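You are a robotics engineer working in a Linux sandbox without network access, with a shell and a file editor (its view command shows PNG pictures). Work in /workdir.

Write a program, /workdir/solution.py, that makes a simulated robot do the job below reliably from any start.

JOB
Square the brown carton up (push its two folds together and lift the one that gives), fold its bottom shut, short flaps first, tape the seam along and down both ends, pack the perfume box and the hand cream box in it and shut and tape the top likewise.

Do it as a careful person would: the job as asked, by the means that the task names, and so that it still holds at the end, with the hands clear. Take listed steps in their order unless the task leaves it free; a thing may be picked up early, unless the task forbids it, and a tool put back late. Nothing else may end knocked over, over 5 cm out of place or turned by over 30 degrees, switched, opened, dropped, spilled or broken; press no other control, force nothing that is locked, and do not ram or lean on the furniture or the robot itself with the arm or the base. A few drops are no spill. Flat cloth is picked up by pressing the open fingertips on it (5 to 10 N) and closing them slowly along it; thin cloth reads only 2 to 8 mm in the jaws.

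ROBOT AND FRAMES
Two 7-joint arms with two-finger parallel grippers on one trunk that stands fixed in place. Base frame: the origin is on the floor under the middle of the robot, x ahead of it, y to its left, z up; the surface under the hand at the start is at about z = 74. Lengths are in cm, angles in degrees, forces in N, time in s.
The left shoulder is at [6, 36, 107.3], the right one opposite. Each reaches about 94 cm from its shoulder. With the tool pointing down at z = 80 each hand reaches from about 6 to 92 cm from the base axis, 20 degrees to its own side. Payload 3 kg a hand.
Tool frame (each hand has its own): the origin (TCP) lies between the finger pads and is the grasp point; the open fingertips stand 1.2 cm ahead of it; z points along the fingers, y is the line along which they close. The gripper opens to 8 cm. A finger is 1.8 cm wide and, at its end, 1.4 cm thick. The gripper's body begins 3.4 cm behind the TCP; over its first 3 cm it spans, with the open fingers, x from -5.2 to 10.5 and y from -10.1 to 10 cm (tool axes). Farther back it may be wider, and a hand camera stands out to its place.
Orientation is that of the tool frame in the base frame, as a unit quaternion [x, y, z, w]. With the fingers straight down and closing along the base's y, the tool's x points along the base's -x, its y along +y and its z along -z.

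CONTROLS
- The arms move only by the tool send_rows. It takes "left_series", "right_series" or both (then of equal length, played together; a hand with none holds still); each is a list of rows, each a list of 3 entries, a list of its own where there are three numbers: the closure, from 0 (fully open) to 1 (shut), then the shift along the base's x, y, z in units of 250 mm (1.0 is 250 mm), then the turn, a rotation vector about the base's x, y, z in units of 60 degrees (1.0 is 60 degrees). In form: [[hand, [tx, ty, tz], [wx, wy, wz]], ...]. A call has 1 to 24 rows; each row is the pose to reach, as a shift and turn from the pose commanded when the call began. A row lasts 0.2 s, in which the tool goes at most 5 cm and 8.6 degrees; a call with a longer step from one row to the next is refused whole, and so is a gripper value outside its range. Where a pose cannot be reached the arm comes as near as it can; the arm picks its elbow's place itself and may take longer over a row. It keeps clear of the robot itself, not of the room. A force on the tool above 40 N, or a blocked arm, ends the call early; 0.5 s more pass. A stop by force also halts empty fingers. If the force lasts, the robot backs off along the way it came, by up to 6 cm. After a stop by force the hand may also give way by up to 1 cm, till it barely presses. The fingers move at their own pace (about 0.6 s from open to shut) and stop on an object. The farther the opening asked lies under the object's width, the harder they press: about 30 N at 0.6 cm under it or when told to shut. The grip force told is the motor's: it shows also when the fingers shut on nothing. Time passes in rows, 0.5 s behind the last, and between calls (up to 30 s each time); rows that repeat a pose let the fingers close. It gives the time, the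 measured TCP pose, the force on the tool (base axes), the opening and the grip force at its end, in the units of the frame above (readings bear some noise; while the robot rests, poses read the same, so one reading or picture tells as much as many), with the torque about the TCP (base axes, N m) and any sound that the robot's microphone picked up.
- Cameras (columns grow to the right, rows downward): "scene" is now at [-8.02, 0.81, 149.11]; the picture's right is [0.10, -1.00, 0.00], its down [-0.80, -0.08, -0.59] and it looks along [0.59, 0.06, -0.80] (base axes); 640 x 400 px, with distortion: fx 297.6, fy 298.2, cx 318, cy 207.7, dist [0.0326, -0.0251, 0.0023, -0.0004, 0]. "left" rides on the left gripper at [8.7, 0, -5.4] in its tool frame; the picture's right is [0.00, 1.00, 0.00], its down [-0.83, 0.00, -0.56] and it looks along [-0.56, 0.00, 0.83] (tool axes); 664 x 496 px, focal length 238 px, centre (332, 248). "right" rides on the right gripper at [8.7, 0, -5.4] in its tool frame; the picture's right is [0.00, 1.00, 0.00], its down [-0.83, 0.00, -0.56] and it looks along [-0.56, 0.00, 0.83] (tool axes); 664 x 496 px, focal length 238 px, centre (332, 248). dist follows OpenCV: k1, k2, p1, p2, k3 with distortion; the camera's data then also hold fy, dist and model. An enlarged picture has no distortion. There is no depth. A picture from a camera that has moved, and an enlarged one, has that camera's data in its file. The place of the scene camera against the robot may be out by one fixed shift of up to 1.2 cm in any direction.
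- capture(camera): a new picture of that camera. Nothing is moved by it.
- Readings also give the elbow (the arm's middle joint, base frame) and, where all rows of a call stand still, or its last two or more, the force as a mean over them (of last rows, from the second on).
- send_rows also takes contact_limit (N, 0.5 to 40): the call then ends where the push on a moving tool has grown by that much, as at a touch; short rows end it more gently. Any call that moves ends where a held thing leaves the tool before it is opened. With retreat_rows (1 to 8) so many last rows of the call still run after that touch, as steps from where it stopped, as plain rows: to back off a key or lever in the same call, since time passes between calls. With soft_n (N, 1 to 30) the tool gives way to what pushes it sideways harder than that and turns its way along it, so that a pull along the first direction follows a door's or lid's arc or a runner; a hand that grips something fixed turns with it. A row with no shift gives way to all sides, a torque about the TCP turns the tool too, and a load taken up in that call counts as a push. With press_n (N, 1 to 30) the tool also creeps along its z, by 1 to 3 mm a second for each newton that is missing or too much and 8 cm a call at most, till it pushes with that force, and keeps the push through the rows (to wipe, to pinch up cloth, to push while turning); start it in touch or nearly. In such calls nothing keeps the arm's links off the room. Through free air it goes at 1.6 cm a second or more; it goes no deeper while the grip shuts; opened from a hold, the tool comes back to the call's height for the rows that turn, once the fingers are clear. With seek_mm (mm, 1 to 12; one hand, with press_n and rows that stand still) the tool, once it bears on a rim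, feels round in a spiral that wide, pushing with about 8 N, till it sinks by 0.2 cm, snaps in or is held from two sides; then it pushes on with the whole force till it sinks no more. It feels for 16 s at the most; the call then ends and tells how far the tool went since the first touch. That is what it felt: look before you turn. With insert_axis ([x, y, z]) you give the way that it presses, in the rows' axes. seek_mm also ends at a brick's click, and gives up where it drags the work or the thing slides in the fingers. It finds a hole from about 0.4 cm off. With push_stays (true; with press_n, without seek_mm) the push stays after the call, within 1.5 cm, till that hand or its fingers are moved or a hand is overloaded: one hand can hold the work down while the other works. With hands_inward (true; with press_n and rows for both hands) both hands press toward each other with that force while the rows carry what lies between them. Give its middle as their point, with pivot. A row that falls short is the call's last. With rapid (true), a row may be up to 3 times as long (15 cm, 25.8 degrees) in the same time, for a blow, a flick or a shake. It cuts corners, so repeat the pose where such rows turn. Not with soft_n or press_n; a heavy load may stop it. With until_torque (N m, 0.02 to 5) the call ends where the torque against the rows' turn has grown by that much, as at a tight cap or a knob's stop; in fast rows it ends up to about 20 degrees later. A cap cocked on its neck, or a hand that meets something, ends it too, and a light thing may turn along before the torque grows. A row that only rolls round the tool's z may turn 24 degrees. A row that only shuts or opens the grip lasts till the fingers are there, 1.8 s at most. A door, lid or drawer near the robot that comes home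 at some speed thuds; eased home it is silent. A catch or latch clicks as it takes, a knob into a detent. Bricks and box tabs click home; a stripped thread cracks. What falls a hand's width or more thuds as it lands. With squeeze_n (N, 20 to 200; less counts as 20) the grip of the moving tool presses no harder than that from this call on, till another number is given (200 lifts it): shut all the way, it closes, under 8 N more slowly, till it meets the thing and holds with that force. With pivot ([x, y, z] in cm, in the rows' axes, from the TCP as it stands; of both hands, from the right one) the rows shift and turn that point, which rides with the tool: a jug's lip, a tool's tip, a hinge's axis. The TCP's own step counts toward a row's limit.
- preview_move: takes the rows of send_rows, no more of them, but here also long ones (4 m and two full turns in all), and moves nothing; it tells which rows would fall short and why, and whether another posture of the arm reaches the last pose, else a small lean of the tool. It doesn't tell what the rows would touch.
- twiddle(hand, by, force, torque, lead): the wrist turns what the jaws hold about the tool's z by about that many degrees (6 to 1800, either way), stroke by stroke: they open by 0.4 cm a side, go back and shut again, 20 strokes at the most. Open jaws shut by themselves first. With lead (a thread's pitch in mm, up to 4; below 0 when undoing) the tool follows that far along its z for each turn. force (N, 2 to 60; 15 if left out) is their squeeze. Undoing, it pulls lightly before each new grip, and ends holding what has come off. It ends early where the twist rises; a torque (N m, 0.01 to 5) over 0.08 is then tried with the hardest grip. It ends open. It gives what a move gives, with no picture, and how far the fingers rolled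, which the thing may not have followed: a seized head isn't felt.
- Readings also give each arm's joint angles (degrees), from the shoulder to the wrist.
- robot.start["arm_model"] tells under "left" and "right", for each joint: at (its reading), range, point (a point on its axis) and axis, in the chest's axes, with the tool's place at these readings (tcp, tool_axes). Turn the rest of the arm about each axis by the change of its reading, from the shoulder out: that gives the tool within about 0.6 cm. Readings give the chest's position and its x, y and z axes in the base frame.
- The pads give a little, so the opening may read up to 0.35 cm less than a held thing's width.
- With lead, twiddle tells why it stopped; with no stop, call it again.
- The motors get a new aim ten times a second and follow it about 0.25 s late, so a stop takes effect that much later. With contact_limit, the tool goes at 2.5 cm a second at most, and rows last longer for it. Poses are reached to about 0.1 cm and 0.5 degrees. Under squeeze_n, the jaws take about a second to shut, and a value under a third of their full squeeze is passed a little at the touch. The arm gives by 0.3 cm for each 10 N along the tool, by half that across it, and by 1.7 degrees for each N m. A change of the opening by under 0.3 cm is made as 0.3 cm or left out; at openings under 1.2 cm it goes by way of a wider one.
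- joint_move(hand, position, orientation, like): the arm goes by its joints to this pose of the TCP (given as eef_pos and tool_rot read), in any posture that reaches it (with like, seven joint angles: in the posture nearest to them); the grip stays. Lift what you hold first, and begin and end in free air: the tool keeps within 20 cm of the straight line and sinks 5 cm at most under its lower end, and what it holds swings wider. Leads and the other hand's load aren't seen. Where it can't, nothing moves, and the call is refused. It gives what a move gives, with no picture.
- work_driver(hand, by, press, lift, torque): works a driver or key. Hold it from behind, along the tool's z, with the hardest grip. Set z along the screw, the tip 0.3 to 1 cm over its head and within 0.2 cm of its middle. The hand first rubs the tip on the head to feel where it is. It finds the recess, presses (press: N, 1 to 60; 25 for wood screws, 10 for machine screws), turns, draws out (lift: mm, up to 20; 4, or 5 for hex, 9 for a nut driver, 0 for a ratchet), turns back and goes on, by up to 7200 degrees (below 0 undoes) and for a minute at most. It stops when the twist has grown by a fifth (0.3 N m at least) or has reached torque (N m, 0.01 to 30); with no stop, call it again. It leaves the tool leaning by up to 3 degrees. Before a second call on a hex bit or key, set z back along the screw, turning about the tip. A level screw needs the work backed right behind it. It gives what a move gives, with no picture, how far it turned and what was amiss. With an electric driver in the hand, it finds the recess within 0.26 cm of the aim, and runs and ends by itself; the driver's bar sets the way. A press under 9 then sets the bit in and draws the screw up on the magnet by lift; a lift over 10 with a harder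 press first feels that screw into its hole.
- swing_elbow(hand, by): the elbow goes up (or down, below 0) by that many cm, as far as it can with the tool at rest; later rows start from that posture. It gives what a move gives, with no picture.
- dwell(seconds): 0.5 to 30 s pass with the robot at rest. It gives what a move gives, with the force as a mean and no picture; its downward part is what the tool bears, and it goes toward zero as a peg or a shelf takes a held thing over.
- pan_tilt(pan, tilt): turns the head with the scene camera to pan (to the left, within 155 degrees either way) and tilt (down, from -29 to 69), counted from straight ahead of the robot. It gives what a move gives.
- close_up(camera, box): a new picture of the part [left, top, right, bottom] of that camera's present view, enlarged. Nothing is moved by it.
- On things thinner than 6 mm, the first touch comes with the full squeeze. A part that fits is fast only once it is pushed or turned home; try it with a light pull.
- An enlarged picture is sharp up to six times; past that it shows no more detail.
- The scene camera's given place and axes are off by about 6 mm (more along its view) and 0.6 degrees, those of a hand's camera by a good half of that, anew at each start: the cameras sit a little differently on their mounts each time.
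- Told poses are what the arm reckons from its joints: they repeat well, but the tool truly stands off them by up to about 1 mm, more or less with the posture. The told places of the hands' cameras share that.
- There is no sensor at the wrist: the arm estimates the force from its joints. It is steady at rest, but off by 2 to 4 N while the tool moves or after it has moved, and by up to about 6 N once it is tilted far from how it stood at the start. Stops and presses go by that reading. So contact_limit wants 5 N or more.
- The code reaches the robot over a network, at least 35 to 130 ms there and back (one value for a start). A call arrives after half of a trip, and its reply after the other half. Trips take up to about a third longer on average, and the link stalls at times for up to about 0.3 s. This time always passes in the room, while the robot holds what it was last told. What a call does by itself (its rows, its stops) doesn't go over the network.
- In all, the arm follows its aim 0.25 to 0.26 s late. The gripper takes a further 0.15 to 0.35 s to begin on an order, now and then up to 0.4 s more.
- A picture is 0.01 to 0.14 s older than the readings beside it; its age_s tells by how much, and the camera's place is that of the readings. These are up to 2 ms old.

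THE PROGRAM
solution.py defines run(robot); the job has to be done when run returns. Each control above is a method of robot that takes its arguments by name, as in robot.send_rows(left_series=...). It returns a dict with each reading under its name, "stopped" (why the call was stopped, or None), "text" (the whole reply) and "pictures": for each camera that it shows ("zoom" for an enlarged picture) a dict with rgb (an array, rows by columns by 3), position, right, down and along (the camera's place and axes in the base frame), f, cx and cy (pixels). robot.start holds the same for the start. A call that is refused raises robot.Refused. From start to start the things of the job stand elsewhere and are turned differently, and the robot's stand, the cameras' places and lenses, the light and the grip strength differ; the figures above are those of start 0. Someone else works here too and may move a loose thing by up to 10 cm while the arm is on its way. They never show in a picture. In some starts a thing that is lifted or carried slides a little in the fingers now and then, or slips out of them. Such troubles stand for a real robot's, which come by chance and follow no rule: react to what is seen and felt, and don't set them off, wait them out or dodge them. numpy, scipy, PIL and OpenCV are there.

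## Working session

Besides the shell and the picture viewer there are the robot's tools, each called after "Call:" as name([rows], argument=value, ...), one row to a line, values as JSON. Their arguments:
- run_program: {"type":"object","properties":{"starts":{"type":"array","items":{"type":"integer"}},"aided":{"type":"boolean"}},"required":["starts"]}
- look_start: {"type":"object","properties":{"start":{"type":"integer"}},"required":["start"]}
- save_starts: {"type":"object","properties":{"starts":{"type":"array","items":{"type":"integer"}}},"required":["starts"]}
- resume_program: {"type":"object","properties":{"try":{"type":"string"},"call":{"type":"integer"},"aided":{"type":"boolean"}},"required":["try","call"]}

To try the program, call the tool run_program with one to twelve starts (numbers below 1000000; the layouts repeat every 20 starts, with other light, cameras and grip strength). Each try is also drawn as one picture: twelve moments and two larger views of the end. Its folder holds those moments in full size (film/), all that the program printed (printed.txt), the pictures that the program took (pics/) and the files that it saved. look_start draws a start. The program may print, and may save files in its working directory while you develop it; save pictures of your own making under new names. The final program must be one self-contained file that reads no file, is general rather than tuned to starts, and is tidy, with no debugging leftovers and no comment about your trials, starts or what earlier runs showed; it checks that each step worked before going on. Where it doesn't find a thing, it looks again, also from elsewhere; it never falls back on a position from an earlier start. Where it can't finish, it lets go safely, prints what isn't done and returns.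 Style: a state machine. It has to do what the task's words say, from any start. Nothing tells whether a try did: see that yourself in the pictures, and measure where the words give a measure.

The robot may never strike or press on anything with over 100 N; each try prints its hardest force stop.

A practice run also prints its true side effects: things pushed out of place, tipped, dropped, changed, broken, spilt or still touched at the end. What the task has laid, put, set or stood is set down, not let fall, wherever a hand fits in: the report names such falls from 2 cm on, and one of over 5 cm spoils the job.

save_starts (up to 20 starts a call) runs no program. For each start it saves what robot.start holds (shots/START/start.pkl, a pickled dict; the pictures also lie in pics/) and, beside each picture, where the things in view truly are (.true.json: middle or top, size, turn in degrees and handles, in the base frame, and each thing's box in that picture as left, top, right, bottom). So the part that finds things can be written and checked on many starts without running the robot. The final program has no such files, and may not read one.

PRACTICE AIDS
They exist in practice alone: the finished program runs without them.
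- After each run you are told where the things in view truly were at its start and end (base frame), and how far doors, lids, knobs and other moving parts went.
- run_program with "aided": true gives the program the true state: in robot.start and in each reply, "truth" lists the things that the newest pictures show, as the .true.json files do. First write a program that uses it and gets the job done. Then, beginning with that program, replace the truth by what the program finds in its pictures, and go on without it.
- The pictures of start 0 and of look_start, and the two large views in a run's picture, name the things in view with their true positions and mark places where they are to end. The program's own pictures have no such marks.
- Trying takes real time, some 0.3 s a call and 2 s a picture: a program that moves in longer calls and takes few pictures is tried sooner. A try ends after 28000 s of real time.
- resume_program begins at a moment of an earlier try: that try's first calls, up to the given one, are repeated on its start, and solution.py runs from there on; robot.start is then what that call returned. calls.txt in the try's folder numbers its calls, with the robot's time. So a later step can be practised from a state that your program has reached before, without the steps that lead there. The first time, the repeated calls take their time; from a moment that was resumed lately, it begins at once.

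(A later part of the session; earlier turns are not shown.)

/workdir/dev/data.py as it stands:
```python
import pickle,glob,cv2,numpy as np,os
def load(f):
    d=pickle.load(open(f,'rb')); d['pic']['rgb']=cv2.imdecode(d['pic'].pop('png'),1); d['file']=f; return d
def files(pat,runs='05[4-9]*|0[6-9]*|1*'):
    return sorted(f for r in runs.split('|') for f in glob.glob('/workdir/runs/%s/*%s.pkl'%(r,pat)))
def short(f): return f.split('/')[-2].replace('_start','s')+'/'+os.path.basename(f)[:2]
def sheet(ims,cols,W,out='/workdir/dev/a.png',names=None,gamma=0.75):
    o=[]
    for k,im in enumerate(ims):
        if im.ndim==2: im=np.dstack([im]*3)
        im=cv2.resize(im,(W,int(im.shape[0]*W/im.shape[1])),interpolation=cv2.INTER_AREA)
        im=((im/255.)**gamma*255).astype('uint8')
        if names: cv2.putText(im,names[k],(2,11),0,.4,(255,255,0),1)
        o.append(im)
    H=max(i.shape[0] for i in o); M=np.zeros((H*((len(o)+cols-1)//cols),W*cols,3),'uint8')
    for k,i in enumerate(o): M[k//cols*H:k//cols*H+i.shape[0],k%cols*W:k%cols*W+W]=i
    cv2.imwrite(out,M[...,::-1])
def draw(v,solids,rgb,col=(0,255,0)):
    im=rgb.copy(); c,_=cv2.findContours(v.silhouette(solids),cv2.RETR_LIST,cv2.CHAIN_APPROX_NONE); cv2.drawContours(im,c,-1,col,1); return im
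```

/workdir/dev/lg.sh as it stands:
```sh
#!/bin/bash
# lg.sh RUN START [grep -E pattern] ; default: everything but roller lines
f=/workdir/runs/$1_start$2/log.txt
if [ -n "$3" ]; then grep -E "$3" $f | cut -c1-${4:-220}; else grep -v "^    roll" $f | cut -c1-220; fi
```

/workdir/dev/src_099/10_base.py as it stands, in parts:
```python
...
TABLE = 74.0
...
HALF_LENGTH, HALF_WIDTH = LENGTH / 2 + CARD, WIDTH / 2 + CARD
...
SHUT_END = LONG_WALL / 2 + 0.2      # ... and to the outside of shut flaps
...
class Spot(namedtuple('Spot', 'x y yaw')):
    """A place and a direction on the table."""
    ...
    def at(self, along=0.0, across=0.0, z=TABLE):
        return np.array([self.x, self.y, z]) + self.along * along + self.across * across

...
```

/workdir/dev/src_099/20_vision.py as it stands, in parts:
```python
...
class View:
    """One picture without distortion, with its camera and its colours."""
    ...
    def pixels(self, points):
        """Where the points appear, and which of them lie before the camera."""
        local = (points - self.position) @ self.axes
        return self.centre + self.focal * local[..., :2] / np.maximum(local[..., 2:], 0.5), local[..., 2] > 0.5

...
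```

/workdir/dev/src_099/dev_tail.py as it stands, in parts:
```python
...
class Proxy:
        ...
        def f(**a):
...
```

Call:
run_program(starts=[120,121,122,123,126,138], aided=true)

```text
start 120: the program ran to its end; ended at 970 s after 418 calls; force stops 0; side effects: none; picture: runs/099_start120/film.png
truly, at the start (base frame, cm): brown carton middle [46.0, -15.2, 74.2], turned -63.0 degrees; perfume box middle [50.8, 27.9, 76.4], turned -173.0 degrees; brown carton inside top [42.2, -17.1, 81.8], turned -63.0 degrees; hand cream box middle [52.7, 16.1, 76.2], turned -169.0 degrees; brown carton back top flap middle [60.4, -24.7, 75.1], turned to 0.0 degrees (shut 90.0, open 0.0); brown carton back wall middle [52.7, -28.6, 75.1], turned to 178.0 degrees (shut 90.0, open 0.0); brown carton back bottom flap middle [45.0, -32.5, 75.1], turned to 0.0 degrees (shut 90.0, open 0.0); wooden tray middle [51.7, 22.0, 74.6], turned -81.0 degrees; brown carton front top flap middle [53.7, -11.3, 74.2], turned to 0.0 degrees (shut 90.0, open 0.0); brown carton left top flap middle [51.8, -8.3, 74.8], turned to 0.0 degrees (shut 90.0, open 0.0); brown carton left wall middle [44.4, -12.0, 74.8], turned to 2.0 degrees (shut 90.0, open 0.0); brown carton front bottom flap middle [38.3, -19.1, 74.2], turned to 0.0 degrees (shut 90.0, open 0.0); carton leaflet middle [90.8, -22.5, 87.3], turned -82.0 degrees; brown carton left bottom flap middle [37.0, -15.7, 74.8], turned to 0.0 degrees (shut 90.0, open 0.0); red tape gun middle [52.4, -55.4, 76.9], turned 18.0 degrees
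truly, at the end (base frame, cm): brown carton middle [52.4, -6.4, 79.0], turned 25.0 degrees; red tape gun middle [53.1, -55.1, 76.9], turned 18.0 degrees; wooden tray middle [51.7, 22.0, 74.6], turned -81.0 degrees; brown carton left top flap middle [49.0, -16.2, 83.2], turned to 93.2 degrees (shut 90.0, open 0.0); brown carton back top flap middle [57.6, -16.7, 83.8], turned to 90.5 degrees (shut 90.0, open 0.0); brown carton left wall middle [45.6, -17.9, 79.0], turned to 88.3 degrees (shut 90.0, open 0.0); brown carton back wall middle [59.2, -20.2, 79.0], turned to 91.7 degrees (shut 90.0, open 0.0); brown carton front top flap middle [53.9, -9.8, 83.8], turned to 90.4 degrees (shut 90.0, open 0.0)
truly, parts that move: brown carton back top flap turns from 90 (shut) to 0 (open) degrees: 0 at the start, -94 to 90.5 on the way, 90.5 at the end; brown carton back wall turns from 90 (shut) to 0 (open) degrees: 178 at the start, 47.9 to 178 on the way, 91.7 at the end; brown carton back bottom flap turns from 90 (shut) to 0 (open) degrees: 0 at the start, 0 to 90.5 on the way, 90 at the end; brown carton front top flap turns from 90 (shut) to 0 (open) degrees: 0 at the start, -93.3 to 90.4 on the way, 90.4 at the end; brown carton left top flap turns from 90 (shut) to 0 (open) degrees: 0 at the start, 0 to 155.5 on the way, 93.2 at the end; brown carton left wall turns from 90 (shut) to 0 (open) degrees: 2 at the start, 2 to 132.1 on the way, 88.3 at the end; brown carton front bottom flap turns from 90 (shut) to 0 (open) degrees: 0 at the start, 0 to 90.4 on the way, 90 at the end; brown carton left bottom flap turns from 90 (shut) to 0 (open) degrees: 0 at the start, 0 to 155.2 on the way, 90.2 at the end
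tape: the roller did not meet the seam
tape: the roller did not meet the seam
The carton is packed and taped.

start 121: the program ran to its end; ended at 759 s after 331 calls; force stops 0; side effects: none; picture: runs/099_start121/film.png
truly, at the start (base frame, cm): brown carton middle [70.1, -10.1, 74.2], turned -70.0 degrees; perfume box middle [77.6, 17.5, 76.4], turned 36.0 degrees; brown carton inside top [66.1, -11.5, 81.8], turned -70.0 degrees; hand cream box middle [70.1, 26.9, 76.2], turned 41.0 degrees; brown carton front bottom flap middle [62.0, -13.0, 74.2], turned to 0.0 degrees (shut 90.0, open 0.0); brown carton left bottom flap middle [61.1, -9.6, 74.8], turned to 0.0 degrees (shut 90.0, open 0.0); brown carton back bottom flap middle [67.0, -27.1, 75.1], turned to 0.0 degrees (shut 90.0, open 0.0); brown carton left wall middle [68.9, -6.8, 74.8], turned to 2.0 degrees (shut 90.0, open 0.0); brown carton back wall middle [75.1, -24.2, 75.1], turned to 178.0 degrees (shut 90.0, open 0.0); brown carton left top flap middle [76.7, -4.0, 74.8], turned to 0.0 degrees (shut 90.0, open 0.0); brown carton front top flap middle [78.2, -7.2, 74.2], turned to 0.0 degrees (shut 90.0, open 0.0); brown carton back top flap middle [83.2, -21.3, 75.1], turned to 0.0 degrees (shut 90.0, open 0.0); wooden tray middle [73.9, 22.2, 74.6], turned 129.0 degrees; red tape gun middle [72.1, -49.7, 76.9], turned -13.0 degrees
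truly, at the end (base frame, cm): brown carton middle [57.5, -7.6, 79.0], turned 18.0 degrees; brown carton left top flap middle [52.9, -17.2, 83.2], turned to 93.5 degrees (shut 90.0, open 0.0); brown carton back top flap middle [61.1, -18.6, 83.8], turned to 90.5 degrees (shut 90.0, open 0.0); brown carton left wall middle [49.3, -18.4, 79.0], turned to 89.9 degrees (shut 90.0, open 0.0); brown carton back wall middle [62.3, -22.2, 79.0], turned to 90.1 degrees (shut 90.0, open 0.0); brown carton front top flap middle [58.7, -11.2, 83.8], turned to 90.5 degrees (shut 90.0, open 0.0)
truly, parts that move: brown carton front bottom flap turns from 90 (shut) to 0 (open) degrees: 0 at the start, 0 to 90.5 on the way, 90 at the end; brown carton left bottom flap turns from 90 (shut) to 0 (open) degrees: 0 at the start, 0 to 155.8 on the way, 90.4 at the end; brown carton back bottom flap turns from 90 (shut) to 0 (open) degrees: 0 at the start, 0 to 90.5 on the way, 90 at the end; brown carton left wall turns from 90 (shut) to 0 (open) degrees: 2 at the start, 2 to 135 on the way, 89.9 at the end; brown carton back wall turns from 90 (shut) to 0 (open) degrees: 178 at the start, 45 to 178 on the way, 90.1 at the end; brown carton left top flap turns from 90 (shut) to 0 (open) degrees: 0 at the start, 0 to 156.1 on the way, 93.5 at the end; brown carton front top flap turns from 90 (shut) to 0 (open) degrees: 0 at the start, -93.6 to 90.5 on the way, 90.5 at the end; brown carton back top flap turns from 90 (shut) to 0 (open) degrees: 0 at the start, -94.3 to 90.5 on the way, 90.5 at the end
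The carton is packed and taped.

start 122: the program ran to its end; ended at 742 s after 323 calls; force stops 0; side effects: none; picture: runs/099_start122/film.png
truly, at the start (base frame, cm): brown carton middle [63.2, -15.4, 74.2], turned -79.0 degrees; perfume box middle [76.9, 11.3, 76.4], turned 52.0 degrees; brown carton inside top [59.1, -16.3, 81.8], turned -79.0 degrees; hand cream box middle [67.2, 18.4, 76.2], turned 56.0 degrees; wooden tray middle [72.1, 14.8, 74.6], turned 144.0 degrees; brown carton back bottom flap middle [57.6, -31.8, 75.1], turned to 0.0 degrees (shut 90.0, open 0.0); brown carton back wall middle [66.1, -30.1, 75.1], turned to 178.0 degrees (shut 90.0, open 0.0); brown carton back top flap middle [74.6, -28.4, 75.1], turned to 0.0 degrees (shut 90.0, open 0.0); brown carton front bottom flap middle [54.7, -17.1, 74.2], turned to 0.0 degrees (shut 90.0, open 0.0); brown carton left bottom flap middle [54.4, -13.6, 74.8], turned to 0.0 degrees (shut 90.0, open 0.0); red tape gun middle [61.9, -55.1, 76.9], turned 17.0 degrees; brown carton left wall middle [62.5, -12.0, 74.8], turned to 2.0 degrees (shut 90.0, open 0.0); brown carton left top flap middle [70.6, -10.4, 74.8], turned to 0.0 degrees (shut 90.0, open 0.0); brown carton front top flap middle [71.6, -13.7, 74.2], turned to 0.0 degrees (shut 90.0, open 0.0)
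truly, at the end (base frame, cm): brown carton middle [52.5, -7.9, 79.0], turned 25.0 degrees; brown carton left top flap middle [49.1, -18.0, 83.2], turned to 93.5 degrees (shut 90.0, open 0.0); brown carton back top flap middle [57.5, -18.3, 83.8], turned to 90.5 degrees (shut 90.0, open 0.0); brown carton left wall middle [45.7, -19.6, 79.0], turned to 89.4 degrees (shut 90.0, open 0.0); red tape gun middle [62.4, -55.1, 76.9], turned 17.0 degrees; brown carton back wall middle [59.2, -21.8, 79.0], turned to 90.6 degrees (shut 90.0, open 0.0); brown carton front top flap middle [54.1, -11.4, 83.8], turned to 90.5 degrees (shut 90.0, open 0.0)
truly, parts that move: brown carton back bottom flap turns from 90 (shut) to 0 (open) degrees: 0 at the start, 0 to 90.6 on the way, 90 at the end; brown carton back wall turns from 90 (shut) to 0 (open) degrees: 178 at the start, 45 to 178 on the way, 90.6 at the end; brown carton back top flap turns from 90 (shut) to 0 (open) degrees: 0 at the start, -94.6 to 90.6 on the way, 90.5 at the end; brown carton front bottom flap turns from 90 (shut) to 0 (open) degrees: 0 at the start, 0 to 90.5 on the way, 90 at the end; brown carton left bottom flap turns from 90 (shut) to 0 (open) degrees: 0 at the start, 0 to 154.8 on the way, 89.8 at the end; brown carton left wall turns from 90 (shut) to 0 (open) degrees: 2 at the start, 2 to 135 on the way, 89.4 at the end; brown carton left top flap turns from 90 (shut) to 0 (open) degrees: 0 at the start, 0 to 156 on the way, 93.5 at the end; brown carton front top flap turns from 90 (shut) to 0 (open) degrees: 0 at the start, -94 to 90.5 on the way, 90.5 at the end
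The carton is packed and taped.

start 123: the program ran to its end; ended at 704 s after 321 calls; force stops 0; side effects: none; picture: runs/099_start123/film.png
truly, at the start (base frame, cm): brown carton middle [45.5, -8.5, 74.2], turned -90.0 degrees; perfume box middle [49.5, 28.8, 76.4], turned -154.0 degrees; brown carton inside top [41.2, -8.5, 81.8], turned -90.0 degrees; hand cream box middle [55.3, 18.2, 76.2], turned -149.0 degrees; brown carton back top flap middle [54.1, -23.5, 75.1], turned to 0.0 degrees (shut 90.0, open 0.0); carton leaflet middle [85.5, -16.0, 87.3], turned -90.0 degrees; wooden tray middle [52.4, 23.5, 74.6], turned -61.0 degrees; brown carton back wall middle [45.5, -23.5, 75.1], turned to 178.0 degrees (shut 90.0, open 0.0); red tape gun middle [47.6, -46.9, 76.9], turned 0.0 degrees; brown carton front top flap middle [54.1, -8.5, 74.2], turned to 0.0 degrees (shut 90.0, open 0.0); brown carton left top flap middle [53.7, -5.0, 74.8], turned to 0.0 degrees (shut 90.0, open 0.0); brown carton back bottom flap middle [36.8, -23.5, 75.1], turned to 0.0 degrees (shut 90.0, open 0.0); brown carton left wall middle [45.5, -5.0, 74.8], turned to 2.0 degrees (shut 90.0, open 0.0); brown carton front bottom flap middle [36.8, -8.5, 74.2], turned to 0.0 degrees (shut 90.0, open 0.0)
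truly, at the end (base frame, cm): brown carton middle [52.5, -2.0, 79.0], turned 25.0 degrees; red tape gun middle [48.1, -46.6, 76.9], turned 0.0 degrees; wooden tray middle [52.4, 23.5, 74.6], turned -61.0 degrees; brown carton left top flap middle [48.9, -12.3, 83.2], turned to 93.4 degrees (shut 90.0, open 0.0); brown carton front top flap middle [54.1, -5.4, 83.8], turned to 90.4 degrees (shut 90.0, open 0.0); brown carton back top flap middle [56.9, -12.7, 83.8], turned to 90.4 degrees (shut 90.0, open 0.0); brown carton left wall middle [45.4, -13.8, 79.0], turned to 92.2 degrees (shut 90.0, open 0.0); brown carton back wall middle [58.5, -16.1, 79.0], turned to 87.8 degrees (shut 90.0, open 0.0); brown carton right top flap middle [62.1, -5.8, 83.2], turned to 93.3 degrees (shut 90.0, open 0.0)
truly, parts that move: brown carton back top flap turns from 90 (shut) to 0 (open) degrees: 0 at the start, -94.4 to 90.4 on the way, 90.4 at the end; brown carton back wall turns from 90 (shut) to 0 (open) degrees: 178 at the start, 45 to 178 on the way, 87.8 at the end; brown carton front top flap turns from 90 (shut) to 0 (open) degrees: 0 at the start, -94.3 to 90.4 on the way, 90.4 at the end; brown carton left top flap turns from 90 (shut) to 0 (open) degrees: 0 at the start, 0 to 155.9 on the way, 93.4 at the end; brown carton back bottom flap turns from 90 (shut) to 0 (open) degrees: 0 at the start, 0 to 90.4 on the way, 90 at the end; brown carton left wall turns from 90 (shut) to 0 (open) degrees: 2 at the start, 2 to 135 on the way, 92.2 at the end; brown carton front bottom flap turns from 90 (shut) to 0 (open) degrees: 0 at the start, 0 to 90.4 on the way, 90 at the end; brown carton right wall turns from 90 (shut) to 0 (open) degrees: 2 at the start, 2 to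 92.6 on the way, 92.2 at the end
The carton is packed and taped.

start 126: the program ran to its end; ended at 702 s after 319 calls; force stops 0; side effects: none; picture: runs/099_start126/film.png
truly, at the start (base frame, cm): brown carton middle [46.7, -8.9, 74.2], turned -107.0 degrees; perfume box middle [54.6, 26.5, 76.4], turned 114.0 degrees; brown carton inside top [42.6, -7.6, 81.8], turned -107.0 degrees; hand cream box middle [43.8, 21.3, 76.2], turned 119.0 degrees; brown carton back top flap middle [50.5, -25.7, 75.1], turned to 0.0 degrees (shut 90.0, open 0.0); brown carton front top flap middle [54.9, -11.4, 74.2], turned to 0.0 degrees (shut 90.0, open 0.0); brown carton back wall middle [42.3, -23.2, 75.1], turned to 178.0 degrees (shut 90.0, open 0.0); brown carton left top flap middle [55.6, -7.9, 74.8], turned to 0.0 degrees (shut 90.0, open 0.0); wooden tray middle [49.2, 23.9, 74.6], turned -154.0 degrees; brown carton left wall middle [47.7, -5.5, 74.8], turned to 2.0 degrees (shut 90.0, open 0.0); brown carton back bottom flap middle [34.0, -20.6, 75.1], turned to 0.0 degrees (shut 90.0, open 0.0); brown carton front bottom flap middle [38.4, -6.3, 74.2], turned to 0.0 degrees (shut 90.0, open 0.0); brown carton left bottom flap middle [39.8, -3.1, 74.8], turned to 0.0 degrees (shut 90.0, open 0.0); red tape gun middle [50.8, -50.8, 76.9], turned -3.0 degrees; carton leaflet middle [90.5, -25.0, 87.3], turned -84.0 degrees
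truly, at the end (base frame, cm): brown carton middle [52.3, -6.1, 79.0], turned 26.0 degrees; red tape gun middle [51.1, -51.5, 76.9], turned -4.0 degrees; wooden tray middle [49.2, 23.9, 74.6], turned -154.0 degrees; brown carton left top flap middle [48.8, -16.5, 83.1], turned to 94.1 degrees (shut 90.0, open 0.0); brown carton back top flap middle [56.8, -16.8, 83.8], turned to 90.4 degrees (shut 90.0, open 0.0); brown carton left wall middle [45.3, -18.0, 79.0], turned to 92.1 degrees (shut 90.0, open 0.0); brown carton back wall middle [58.5, -20.2, 79.0], turned to 87.9 degrees (shut 90.0, open 0.0); brown carton front top flap middle [54.0, -9.6, 83.8], turned to 90.4 degrees (shut 90.0, open 0.0)
truly, parts that move: brown carton back top flap turns from 90 (shut) to 0 (open) degrees: 0 at the start, -93.2 to 90.4 on the way, 90.4 at the end; brown carton front top flap turns from 90 (shut) to 0 (open) degrees: 0 at the start, -93.4 to 90.4 on the way, 90.4 at the end; brown carton back wall turns from 90 (shut) to 0 (open) degrees: 178 at the start, 45 to 178 on the way, 87.9 at the end; brown carton left top flap turns from 90 (shut) to 0 (open) degrees: 0 at the start, 0 to 157.1 on the way, 94.1 at the end; brown carton left wall turns from 90 (shut) to 0 (open) degrees: 2 at the start, 2 to 135 on the way, 92.1 at the end; brown carton back bottom flap turns from 90 (shut) to 0 (open) degrees: 0 at the start, 0 to 90.4 on the way, 90 at the end; brown carton front bottom flap turns from 90 (shut) to 0 (open) degrees: 0 at the start, 0 to 90.4 on the way, 90 at the end; brown carton left bottom flap turns from 90 (shut) to 0 (open) degrees: 0 at the start, 0 to 155.6 on the way, 90.2 at the end
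The carton is packed and taped.

start 138: the program ran to its end; ended at 722 s after 331 calls; force stops 0; side effects: none; picture: runs/099_start138/film.png
truly, at the start (base frame, cm): brown carton middle [44.1, -16.8, 74.2], turned -107.0 degrees; perfume box middle [52.4, 25.9, 76.4], turned -126.0 degrees; brown carton inside top [40.0, -15.6, 81.8], turned -107.0 degrees; hand cream box middle [62.4, 19.3, 76.2], turned -121.0 degrees; wooden tray middle [57.4, 22.6, 74.6], turned -34.0 degrees; brown carton front top flap middle [52.3, -19.4, 74.2], turned to 0.0 degrees (shut 90.0, open 0.0); brown carton left top flap middle [53.0, -15.9, 74.8], turned to 0.0 degrees (shut 90.0, open 0.0); brown carton back top flap middle [47.9, -33.7, 75.1], turned to 0.0 degrees (shut 90.0, open 0.0); brown carton left wall middle [45.1, -13.4, 74.8], turned to 2.0 degrees (shut 90.0, open 0.0); brown carton back wall middle [39.6, -31.1, 75.1], turned to 178.0 degrees (shut 90.0, open 0.0); brown carton left bottom flap middle [37.2, -11.0, 74.8], turned to 0.0 degrees (shut 90.0, open 0.0); brown carton front bottom flap middle [35.8, -14.2, 74.2], turned to 0.0 degrees (shut 90.0, open 0.0); brown carton back bottom flap middle [31.4, -28.6, 75.1], turned to 0.0 degrees (shut 90.0, open 0.0); carton leaflet middle [85.5, -28.8, 87.3], turned -88.0 degrees; red tape gun middle [45.5, -54.6, 76.9], turned -17.0 degrees
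truly, at the end (base frame, cm): brown carton middle [51.8, -6.2, 79.0], turned 26.0 degrees; red tape gun middle [46.1, -54.8, 76.9], turned -17.0 degrees; wooden tray middle [57.4, 22.6, 74.6], turned -34.0 degrees; brown carton left top flap middle [48.7, -16.0, 83.2], turned to 93.7 degrees (shut 90.0, open 0.0); brown carton back top flap middle [57.4, -16.3, 83.8], turned to 90.4 degrees (shut 90.0, open 0.0); brown carton left wall middle [45.4, -17.8, 79.0], turned to 87.5 degrees (shut 90.0, open 0.0); brown carton back wall middle [59.1, -19.8, 79.0], turned to 92.5 degrees (shut 90.0, open 0.0); brown carton front top flap middle [53.5, -9.6, 83.8], turned to 90.4 degrees (shut 90.0, open 0.0)
truly, parts that move: brown carton front top flap turns from 90 (shut) to 0 (open) degrees: 0 at the start, -93.7 to 90.4 on the way, 90.4 at the end; brown carton left top flap turns from 90 (shut) to 0 (open) degrees: 0 at the start, 0 to 156.4 on the way, 93.7 at the end; brown carton back top flap turns from 90 (shut) to 0 (open) degrees: 0 at the start, -94.6 to 90.4 on the way, 90.4 at the end; brown carton left wall turns from 90 (shut) to 0 (open) degrees: 2 at the start, 2 to 132.8 on the way, 87.5 at the end; brown carton back wall turns from 90 (shut) to 0 (open) degrees: 178 at the start, 47.2 to 178 on the way, 92.5 at the end; brown carton left bottom flap turns from 90 (shut) to 0 (open) degrees: 0 at the start, 0 to 156 on the way, 90.5 at the end; brown carton front bottom flap turns from 90 (shut) to 0 (open) degrees: 0 at the start, 0 to 90.4 on the way, 90 at the end; brown carton back bottom flap turns from 90 (shut) to 0 (open) degrees: 0 at the start, 0 to 90.5 on the way, 90 at the end
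The carton is packed and taped.
```

```bash
cd /workdir; bash dev/sum.sh 099; grep -h "MARGIN\|FORCE" runs/099_*/log.txt | cut -c1-110 | awk '{k=$1" "$3; c[k]++; if(c[k]<=3) print}' | head -30; bash dev/lg.sh 099 120 "touch|gun_slide|TROUBLE|STATE.*(tape|recover)|^    roll.*-9.4|carton \(.*(50|90)\)" 150 | head -40
```

```text
099_start120 ppQUslcgTrceboPkPkslcgT!FcgT!FcgTrc. grip ['24'] shares 0.00 1.00 1.00 0.91 0.19 0.18 0.00 0.05 0.05 1.00 1.00 1.00 maxerr [0.48, 0.45, 2.8] elbow 42
099_start121 ppQUslcgCcgTrceboPkPkslcgTrc. grip ['30'] shares 0.00 0.00 1.00 1.00 1.00 0.27 0.25 0.00 1.00 1.00 1.00 maxerr [0.38, 0.31, 1.9] elbow 38
099_start122 ppQUslcgTrceboPkPkslcgTrc. grip ['38'] shares 0.00 1.00 1.00 1.00 0.22 0.21 0.00 1.00 1.00 1.00 maxerr [0.42, 0.36, 1.5] elbow 37
099_start123 ppQUslcgTrceboPkPkslcgTrc. grip ['32'] shares 0.00 1.00 1.00 1.00 0.18 0.20 0.00 1.00 1.00 1.00 maxerr [0.41, 0.91, 1.2] elbow 46
099_start126 ppQUslcgTrceboPkPkslcgTrc. grip ['35'] shares 0.00 1.00 1.00 1.00 0.20 0.19 0.00 1.00 1.00 1.00 maxerr [0.59, 0.41, 2.8] elbow 42
099_start138 pppQUslcgTrceboPkPkslcgTrc. grip ['24'] shares 0.00 1.00 1.00 0.91 0.22 0.20 0.00 1.00 1.00 1.00 maxerr [0.46, 0.59, 3.2] elbow 42
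   FORCE #40 square l 7 [4.2 5.3 -1.7] r 18 [-4.9 -9.0 14.7]
   FORCE #79 fold_long_flaps l 13 [4.9 -6.5 9.9] r 20 [-7.8 4.2 17.5]
   FORCE #80 fold_long_flaps l 13 [4.8 -6.5 9.8] r 20 [-7.8 4.3 17.4]
   FORCE #101 tape l 18 [-0.8 -0.1 18.4] r 4 [-3.1 -2.2 -2.0]
   FORCE #102 tape l 18 [-0.3 -0.8 18.3] r 6 [-4.9 -1.6 -3.1]
   FORCE #103 tape l 18 [-0.3 -0.6 18.4] r 5 [-3.9 -3.4 -1.2]
   FORCE #132 return_gun l 18 [1.3 1.7 18.2] r 4 [-2.9 -0.2 -2.0]
   FORCE #133 return_gun l 18 [1.0 0.1 18.4] r 4 [-2.6 -0.8 -2.6]
   FORCE #134 return_gun l 19 [1.1 1.1 18.5] r 3 [-2.0 1.5 -1.8]
   FORCE #253 fold_long_flaps l 13 [3.8 -2.0 12.4] r 20 [-8.0 1.6 18.0]
   FORCE #37 square l 18 [-2.1 17.5 2.9] r 17 [0.2 -17.3 1.6]
   FORCE #37 square l 23 [2.3 22.8 1.9] r 22 [-2.0 -21.6 -1.2]
    carton ('bottom up', 92, 50) [56.0 -12.9 205.2] planned [55.5 -13.0 205.0] err(al -0.36 ac 0.05 yaw 1.9) Kbf=50 Kw=92 fbf=50 lbf=93 rbf=94 rw=88 (
STATE #88 t=182 check_tape elbows 42 -35
STATE #97 t=209 tape elbows 31 -51
    touch False right z 93.66 w2.20 (0.0s)
    roll [-9.4 2.8 98.0] lag -0.11 dz 0.03 F[-3.4 -1.2 -2.2] w2.20 g23 slide 0.00 0 (0.0s)
    touch True right z 110.43 w2.20 (0.0s)
    gun_slide 1.75 (0.0s)
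    touch True right z 76.89 w2.20 (0.0s)
    carton ('bottom up', 92, 90) [56.1 -12.9 204.5] planned [56.0 -12.9 205.0] err(al -0.48 ac -0.03 yaw 0.6) Kbf=90 Kw=92 fbf=90 lbf=93 rbf=94 rw=88 
STATE #146 t=333 check_tape elbows 31 -37
    carton ('upright', 0, -50) [55.3 -13.1 245.2] planned [55.5 -13.0 245.0]  Ktf=-49 ftf=-49 lbf=91 lw=88 (1.6s)
    touch True left z 77.45 w5.00 (0.0s)
    carton ('upright', 0, -50) [55.4 -13.1 244.8] planned [55.3 -13.1 245.0]  Ktf=-49 ftf=-49 lbf=91 lw=88 (0.5s)
    touch True left z 80.86 w4.03 (0.0s)
    carton ('upright', 0, -50) [55.3 -12.9 244.5] planned [55.4 -13.1 245.0]  Ktf=-49 ftf=-49 lbf=91 lw=88 (0.4s)
    carton ('upright', 92, -50) [55.3 -13.1 245.5] planned [55.3 -12.9 245.0]  Ktf=-49 ftf=-49 lbf=90 ltf=93 lw=88 rtf=94 (1.4s)
    carton ('upright', 92, 50) [55.5 -13.2 204.5] planned [55.5 -13.0 205.0] err(al 0.04 ac -0.03 yaw -2.1) Ktf=49 Kw=92 ftf=49 ltf=93 lw=88 (1.9s)
STATE #262 t=581 check_tape elbows 42 -35
STATE #271 t=608 tape elbows 31 -51
    touch False right z 93.55 w2.20 (0.0s)
    roll [-9.4 2.8 98.0] lag -0.04 dz -0.02 F[-4.1 -0.7 -1.2] w2.20 g24 slide 0.00 0 (0.0s)
    touch True right z 102.99 w2.20 (0.0s)
   TROUBLE l [48.5 -16.6 85.3] e[0.0 0.0 0.0] F[-1.9 2.7 17.1] w7.85 g0 J[17,44,40,101,-52,47,85] | r [64.9 -8.8 103.0] e[0.0 0.0 0.0] F[-4.0 -2.4 1.8
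STATE #285 t=652 recover elbows 31 -36
    gun_slide 1.75 (0.0s)
    touch True right z 76.90 w2.20 (0.0s)
    carton ('upright', 92, 90) [55.5 -13.1 204.0] planned [55.5 -13.2 205.0] err(al -0.04 ac -0.08 yaw -2.4) Ktf=90 Kw=92 ftf=90 ltf=93 lw=88 (1.3s)
STATE #308 t=689 check_tape elbows 0 0
STATE #317 t=722 tape elbows 31 -51
    touch False right z 93.54 w2.20 (0.0s)
    roll [-9.4 2.8 98.0] lag -0.13 dz 0.02 F[-3.5 -0.7 -2.0] w2.20 g24 slide 0.00 0 (0.0s)
    touch True right z 103.00 w2.20 (0.0s)
   TROUBLE l [48.5 -16.3 85.3] e[0.0 0.0 0.0] F[-2.1 3.1 17.4] w7.96 g0 J[17,44,40,101,-53,46,85] | r [64.8 -8.7 103.0] e[0.0 0.0 0.0] F[-3.9 -2.9 1.6
STATE #331 t=767 recover elbows 31 -36
    gun_slide 1.75 (0.0s)
    touch True right z 76.92 w2.20 (0.0s)
    carton ('upright', 92, 90) [55.5 -13.2 204.0] planned [55.5 -13.1 205.0] err(al 0.02 ac -0.08 yaw -2.7) Ktf=90 Kw=92 ftf=90 ltf=93 lw=88 (0.4s)
STATE #354 t=804 check_tape elbows 0 0
STATE #363 t=837 tape elbows 31 -51
    touch False right z 93.56 w2.20 (0.0s)
```

```bash
cd /workdir; for d in runs/099_* runs/094_*; do echo -n "$(basename $d): "; grep -A1 -E "touch True right z (10[0-9]|11[0-9])" $d/log.txt | grep -oE "z [0-9.]+ w|slide -?[0-9.]+" | tr '\n' ' '; echo; done; bash dev/lg.sh 099 120 "from_hands gun|touch True right z 1" 150; bash dev/lg.sh 099 120 "^    roll" 120 | sed -n '20,26p'
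```

```text
099_start120: z 110.43 w z 102.99 w z 103.00 w z 103.09 w 
099_start121: z 111.13 w z 103.73 w 
099_start122: z 110.90 w z 103.53 w 
099_start123: z 111.50 w z 104.12 w 
099_start126: z 110.85 w z 103.50 w 
099_start138: z 110.71 w z 103.26 w 
094_start103: 
094_start104: z 110.56 w slide -0.25 z 103.25 w slide -0.20 
094_start105: z 111.02 w slide 0.21 
094_start108: z 110.99 w slide 0.19 z 103.61 w slide 0.15 
094_start109: z 111.33 w slide 0.52 z 103.94 w slide 0.49 
094_start118: z 110.67 w slide -0.14 
    from_hands gun [52.9 -55.2 18.5] guess [53.1 -55.2 19.0] err(al 0.59 ac 0.05 yaw 0.5) (0.1s)
    touch True right z 110.43 w2.20 (0.0s)
    from_hands gun [53.6 -54.9 18.2] guess [53.3 -55.2 18.2] err(al 0.78 ac 0.04 yaw 0.2) (0.1s)
    from_hands gun [53.6 -55.0 18.0] guess [53.7 -55.0 17.8] err(al 0.72 ac -0.00 yaw 0.0) (0.1s)
    touch True right z 102.99 w2.20 (0.0s)
    from_hands gun [53.5 -54.9 18.5] guess [53.5 -55.1 18.0] err(al 0.68 ac 0.04 yaw 0.5) (0.1s)
    touch True right z 103.00 w2.20 (0.0s)
    from_hands gun [53.6 -54.8 18.8] guess [53.8 -55.0 18.8] err(al 0.63 ac 0.07 yaw 0.8) (0.1s)
    touch True right z 103.09 w2.20 (0.0s)
    from_hands gun [53.8 -54.8 18.5] guess [53.3 -55.2 18.2] err(al 0.71 ac 0.08 yaw 0.5) (0.1s)
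    roll [-11.0 -8.1 86.0] lag -0.73 dz 0.14 F[1.5 0.5 -0.6] w2.27 g24 slide 0.00 1 (0.0s)
    roll [-9.1 -1.8 86.0] lag -0.76 dz 0.11 F[1.1 2.2 -2.8] w2.48 g24 slide 0.00 3 (0.0s)
    roll [-9.4 2.8 98.0] lag -0.04 dz -0.02 F[-4.1 -0.7 -1.2] w2.20 g24 slide 0.00 0 (0.0s)
    roll [-13.9 1.0 90.0] lag -0.04 dz 0.01 F[-3.5 -2.9 -1.8] w2.20 g24 slide 0.00 0 (0.0s)
    roll [-13.6 -8.1 90.0] lag -0.01 dz 0.05 F[-3.0 -1.3 -4.1] w2.20 g24 slide 0.00 0 (0.0s)
    roll [-11.0 -8.1 86.0] lag -0.53 dz 0.12 F[1.2 -0.6 -2.2] w2.27 g24 slide 0.00 1 (0.0s)
    roll [-9.1 -1.8 86.0] lag -0.70 dz 0.09 F[2.4 0.6 -2.5] w2.48 g24 slide 0.00 3 (0.0s)
```

View /workdir/runs/099_start120/film.png

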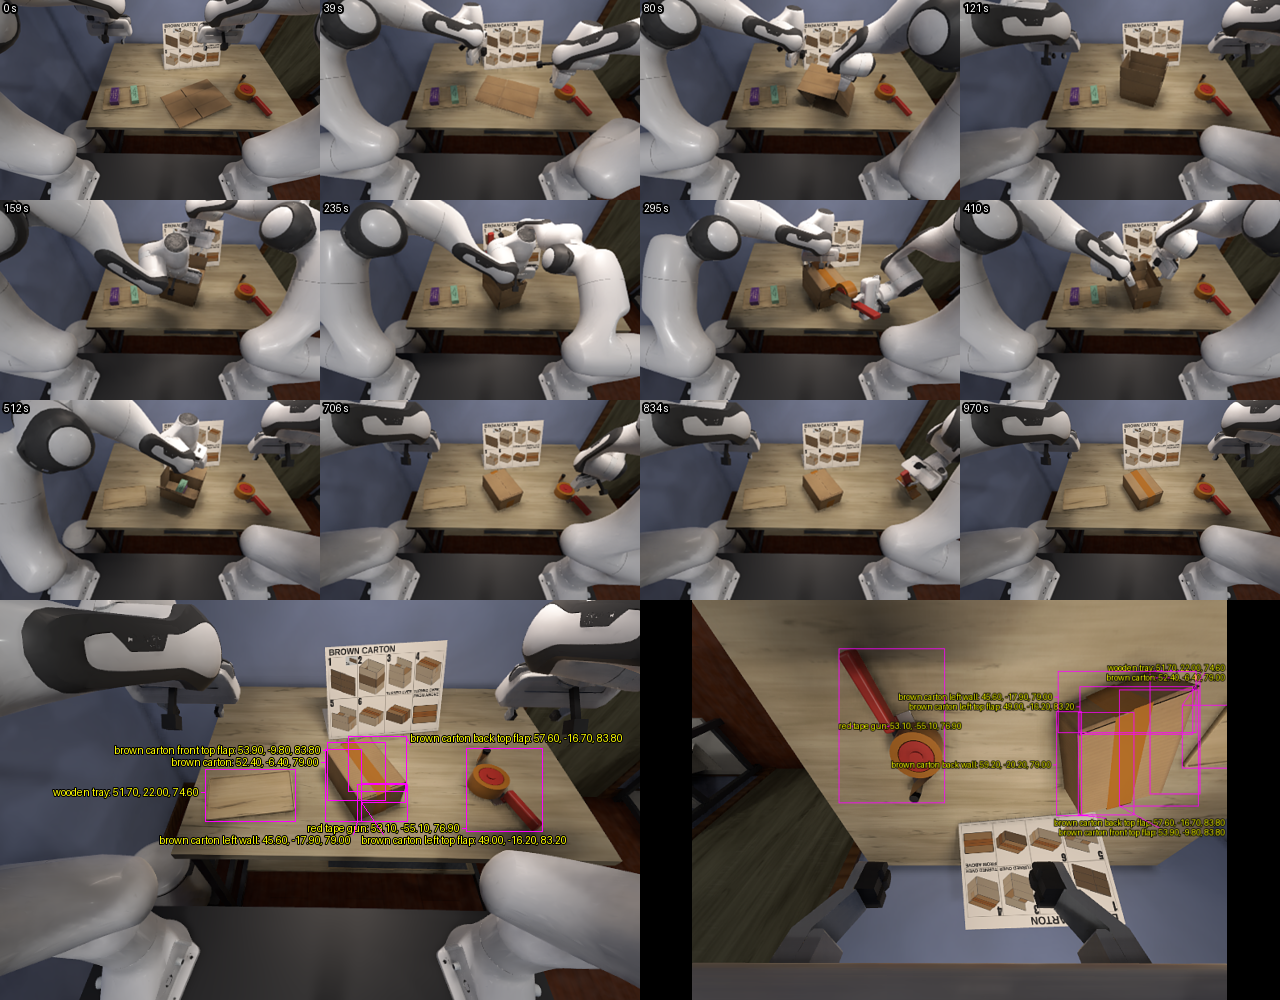

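```bash
cd /workdir; cat dev/tails.py; python3 dev/tails.py '099*'; cp dev/a.png dev/b.png; grep -n "heard" runs/099_start120/log.txt | head
```

```text
import sys; sys.path.insert(0,'/workdir/dev')
from data import *
ims=[];names=[]
for r in sys.argv[1:]:
  for d in sorted(glob.glob('/workdir/runs/'+r)):
    al=sorted(glob.glob(d+'/*.pkl'))
    for i,f in enumerate(al):
        if f.endswith('right.pkl') and ('check_tape' in f or 'probe' in f and i==len(al)-1):
            z=[g for g in al[:i] if g.endswith('zoom.pkl')][-1]; im=load(z)['pic']['rgb']; h,w=im.shape[:2]; k=min(h,w)*0.33
            ims+=[cv2.resize(im[int(h/2-k*.8):int(h/2+k*1.0),int(w/2-k):int(w/2+k)],(200,180)),cv2.resize(load(f)['pic']['rgb'][190:390,225:445],(200,180))]; names+=[d[-11:].replace('start','')+' '+os.path.basename(f)[:3],'']
sheet(ims,min(len(ims),8),150 if len(ims)>4 else 250,names=names,gamma=.65)
81:   #128 send_rows ['heard: snap'] None
160:   #281 send_rows ['heard: rip, snap, rip, rip'] None
182:   #288 send_rows ['heard: snap'] None
207:   #327 send_rows ['heard: rip, snap, rip, rip'] None
229:   #334 send_rows ['heard: snap'] None
253:   #373 send_rows ['heard: rip, snap, rip, rip'] None
279:   #392 send_rows ['heard: rip, snap, rip'] None
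286:   #395 send_rows ['heard: snap'] None
```

View /workdir/dev/b.png

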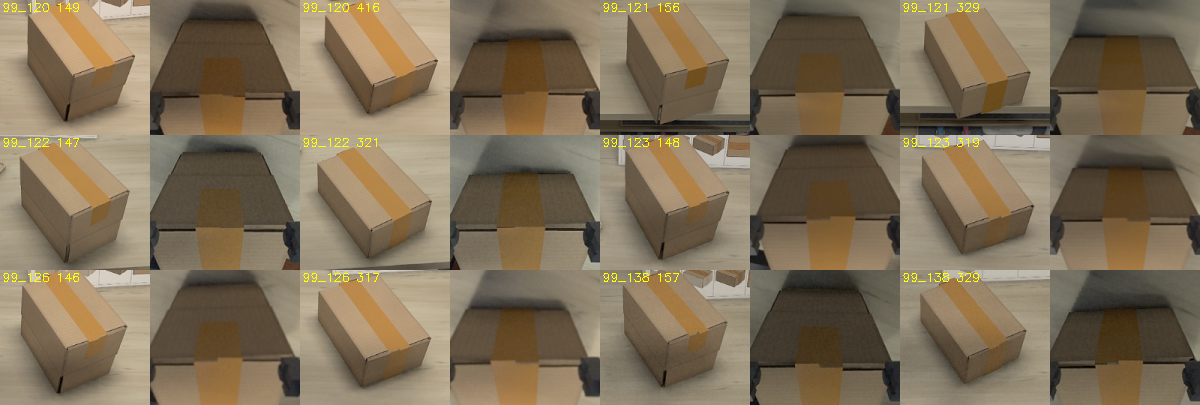

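```bash
cd /workdir; for d in runs/099_* runs/09[34]_*; do echo -n "$(basename $d): "; grep -A3 "snap" $d/log.txt | grep -E "snap|^    roll" | awk '/snap/{s=1;next} s{printf "%s %s %s; ",$2,$3,$4; s=0}'; echo; done; bash dev/lg.sh 099 120 "^    roll|snap" 110 | tail -22
```

```text
099_start120: [11.4 -5.5 134.0]; [-9.1 -1.8 86.0]; [-9.1 -1.8 86.0]; [-9.1 -1.8 86.0]; [11.7 -5.5 158.0]; [11.2 -5.5 134.0]; 
099_start121: [11.2 -5.5 134.0]; [-9.1 -1.8 86.0]; [11.5 -5.5 158.0]; [10.9 -5.5 134.0]; 
099_start122: [11.7 -5.5 134.0]; [-9.1 -1.8 86.0]; [11.7 -5.5 158.0]; [11.2 -5.5 134.0]; 
099_start123: [10.9 -5.5 134.0]; [-9.1 -1.8 86.0]; [12.0 -5.5 158.0]; [11.4 -5.5 134.0]; 
099_start126: [11.4 -5.5 134.0]; [-9.1 -1.8 86.0]; [12.0 -5.5 158.0]; [11.4 -5.5 134.0]; 
099_start138: [10.9 -5.5 134.0]; [-9.1 -1.8 86.0]; [11.7 -5.5 158.0]; [11.2 -5.5 134.0]; 
093_start100: [11.2 -5.5 134.0]; [-9.1 -1.8 86.0]; [11.5 -5.5 158.0]; [10.9 -5.5 134.0]; 
093_start102: [11.2 -5.5 134.0]; [-9.1 -1.8 86.0]; [11.5 -5.5 158.0]; [10.9 -5.5 134.0]; 
093_start103: [12.2 -5.5 134.0]; [12.2 -5.5 134.0]; [12.2 -5.5 134.0]; [-9.1 -1.8 86.0]; [11.7 -5.5 158.0]; [11.2 -5.5 134.0]; 
093_start104: [11.2 -5.5 134.0]; 
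093_start107: [11.4 -5.5 134.0]; [-9.1 -1.8 86.0]; [11.5 -5.5 158.0]; [10.9 -5.5 134.0]; 
093_start118: [9.0 0.9 130.0]; 
094_start103: 
094_start104: [11.7 -5.5 134.0]; [-9.1 -1.8 86.0]; [12.0 -5.5 158.0]; [11.4 -5.5 134.0]; 
094_start105: [11.4 -5.5 134.0]; 
094_start108: [11.4 -5.5 134.0]; [-9.1 -1.8 86.0]; [12.0 -5.5 158.0]; [11.4 -5.5 134.0]; 
094_start109: [11.2 -5.5 134.0]; [-9.1 -1.8 86.0]; [11.7 -5.5 158.0]; [11.2 -5.5 134.0]; 
094_start118: [11.7 -5.5 134.0]; 
   #334 send_rows ['heard: snap'] None
    roll [-13.9 1.0 90.0] lag -0.05 dz -0.05 F[-3.8 -0.6 -1.1] w2.20 g24 slide 0.00 0 (0.0s)
    roll [-13.6 -8.1 90.0] lag -0.05 dz 0.02 F[-3.7 -1.1 -1.2] w2.20 g24 slide 0.00 0 (0.0s)
    roll [-11.0 -8.1 86.0] lag -0.65 dz 0.14 F[-0.7 0.1 0.2] w2.27 g24 slide 0.00 1 (0.0s)
   #373 send_rows ['heard: rip, snap, rip, rip'] None
    roll [-9.1 -1.8 86.0] lag -0.66 dz 0.06 F[1.4 -0.1 -2.7] w2.48 g24 slide 0.00 3 (0.0s)
    roll [-9.4 2.8 98.0] lag -0.05 dz 0.03 F[-3.9 -1.9 -2.1] w2.20 g24 slide 0.00 0 (0.0s)
    roll [-5.0 1.1 98.0] lag 0.08 dz 0.10 F[-2.6 -1.9 5.4] w2.20 g24 slide -0.37 2 (0.0s)
    roll [9.0 0.9 130.0] lag -0.11 dz 0.07 F[-2.5 -1.7 1.9] w2.20 g23 slide -0.37 0 (0.0s)
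    roll [14.1 -1.7 158.0] lag 0.10 dz -0.14 F[-4.1 -1.3 -1.0] w2.20 g24 slide -0.37 0 (0.0s)
    roll [13.1 -1.7 158.0] lag 0.11 dz -0.09 F[-4.2 -0.7 -3.6] w2.20 g24 slide -0.37 0 (0.0s)
    roll [12.8 -1.7 158.0] lag 0.09 dz -0.11 F[-3.4 -0.9 -3.6] w2.20 g24 slide -0.37 0 (0.0s)
    roll [12.6 -1.7 158.0] lag 0.12 dz -0.10 F[-4.7 -1.5 -3.2] w2.20 g24 slide -0.37 0 (0.0s)
    roll [12.3 -1.7 158.0] lag 0.28 dz -0.13 F[-9.0 -3.8 -1.2] w2.20 g24 slide -0.37 1 (0.0s)
    roll [12.1 -1.7 158.0] lag 0.39 dz -0.04 F[-11.7 -5.1 0.0] w2.20 g24 slide -0.37 1 (0.0s)
   #392 send_rows ['heard: rip, snap, rip'] None
    roll [11.7 -5.5 158.0] lag 0.44 dz -0.09 F[-11.2 -6.3 2.2] w2.23 g24 slide -0.37 2 (0.0s)
    roll [11.4 -5.5 146.0] lag 0.38 dz -0.11 F[-7.0 -2.2 -3.8] w2.30 g24 slide -0.37 0 (0.0s)
    roll [11.2 -5.5 139.0] lag 0.38 dz -0.14 F[-7.0 -2.5 -4.2] w2.30 g24 slide -0.37 0 (0.0s)
   #395 send_rows ['heard: snap'] None
    roll [11.2 -5.5 134.0] lag 0.38 dz -0.09 F[-8.3 -3.7 -2.2] w2.34 g24 slide -0.37 0 (0.0s)
    roll [15.1 -5.5 125.0] lag 0.00 dz -0.11 F[-3.5 -2.3 -3.3] w2.34 g23 slide -0.37 0 (0.0s)
NOTES.md:40:Run 058: start 14 fully OK (both far tails seen). Nose-pivot gun raise works (droop 2deg at 21 N). Weak jaws get pried: roller force saturates 4.5 N (still sticks) -> use fixed interference (far +1.2, near 0.7), needs carton along +-0.4. 2nd taping gives an early 'snap' at far wall start
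NOTES.md:46:Runs 062/063 (20 N grips): tape shows in 2 cm cells, full tail = 6 cm (leaflet too). Stuck at defl>=~0.5 (far). Far wall a=108, interference 2.3->3.5 works; pry RAISES roller 1.1 -> start at -6.5. Near wall a=158, contact ~near+0.4, lag 0.3 = 6.5 N; cut needs interference growing with le
```

```bash
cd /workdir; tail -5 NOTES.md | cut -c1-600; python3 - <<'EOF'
exec(open('/workdir/dev/carton_all.py').read())
fs=sorted(glob.glob('/workdir/runs/099_start121/*.pkl'),key=num)
z=[f for f in fs if f.endswith('zoom.pkl')][-1]; r=[f for f in fs if 'check_tape_right' in f][-1]
a=load(z)['pic']['rgb']; b=load(r)['pic']['rgb']; h,w=a.shape[:2]
a=cv2.resize(a[int(h*.3):int(h*.85),int(w*.25):int(w*.75)],(500,450)); b=cv2.resize(b[190:370,235:435],(500,450),interpolation=cv2.INTER_CUBIC)
cv2.imwrite('/workdir/dev/a.png',(255*(np.hstack([a,b])/255.)**.7).astype(np.uint8)[...,::-1])
EOF
```

```text
(no output)
```

View /workdir/dev/a.png

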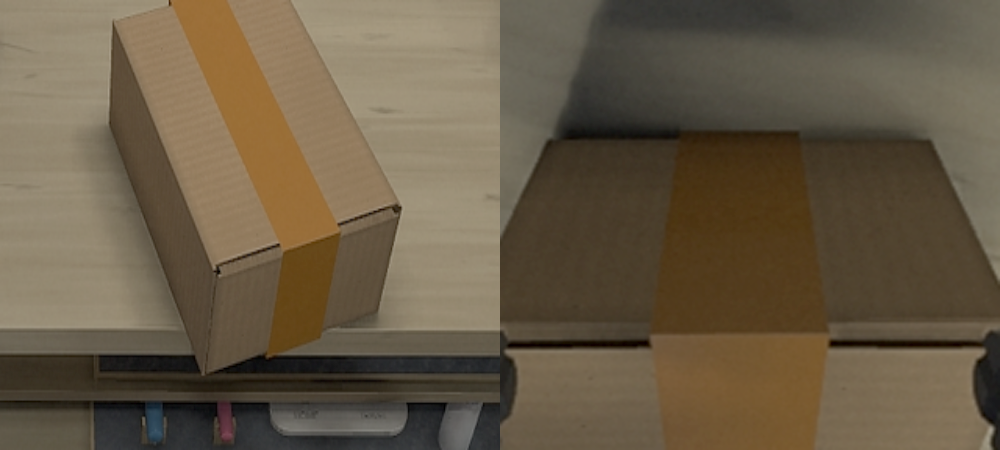

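```bash
cd /workdir; cat > dev/t14.py <<'EOF'
exec(open('/workdir/dev/carton_all.py').read())
ims=[]
for d in sorted(glob.glob('/workdir/runs/'+sys.argv[1])):
    fs=sorted(glob.glob(d+'/*check_tape_right.pkl'),key=num)
    if len(fs)<2: continue
    st=pickle.load(open(sorted(glob.glob(d+'/S*_report.st'))[0],'rb')); c=Spot(*st['carton'])
    h=load(fs[-1]); v=View(h['pic']); top=TABLE+2*SHUT_END
    a,z=np.meshgrid(np.arange(-4.5,4.5,.04),np.arange(0.5,-10.5,-.04))
    P=c.at(-HALF_LENGTH,0,top)+a[...,None]*c.across+z[...,None]*Z
    px=v.pixels(P)[0].astype(np.float32); im=cv2.remap(h['pic']['rgb'],px[...,0],px[...,1],cv2.INTER_CUBIC).astype(float)
    im=np.clip(im/np.percentile(im[40:230],99.5)*255,0,255).astype(np.uint8)
    for k in (0,2,4,6,8): cv2.line(im,(0,int((k+.5)/.04)),(12,int((k+.5)/.04)),(0,0,255),1)
    ims.append(im)
cv2.imwrite('/workdir/dev/a.png',np.hstack(ims)[...,::-1])
EOF
python3 dev/t14.py '099*'
```

```text
(no output)
```

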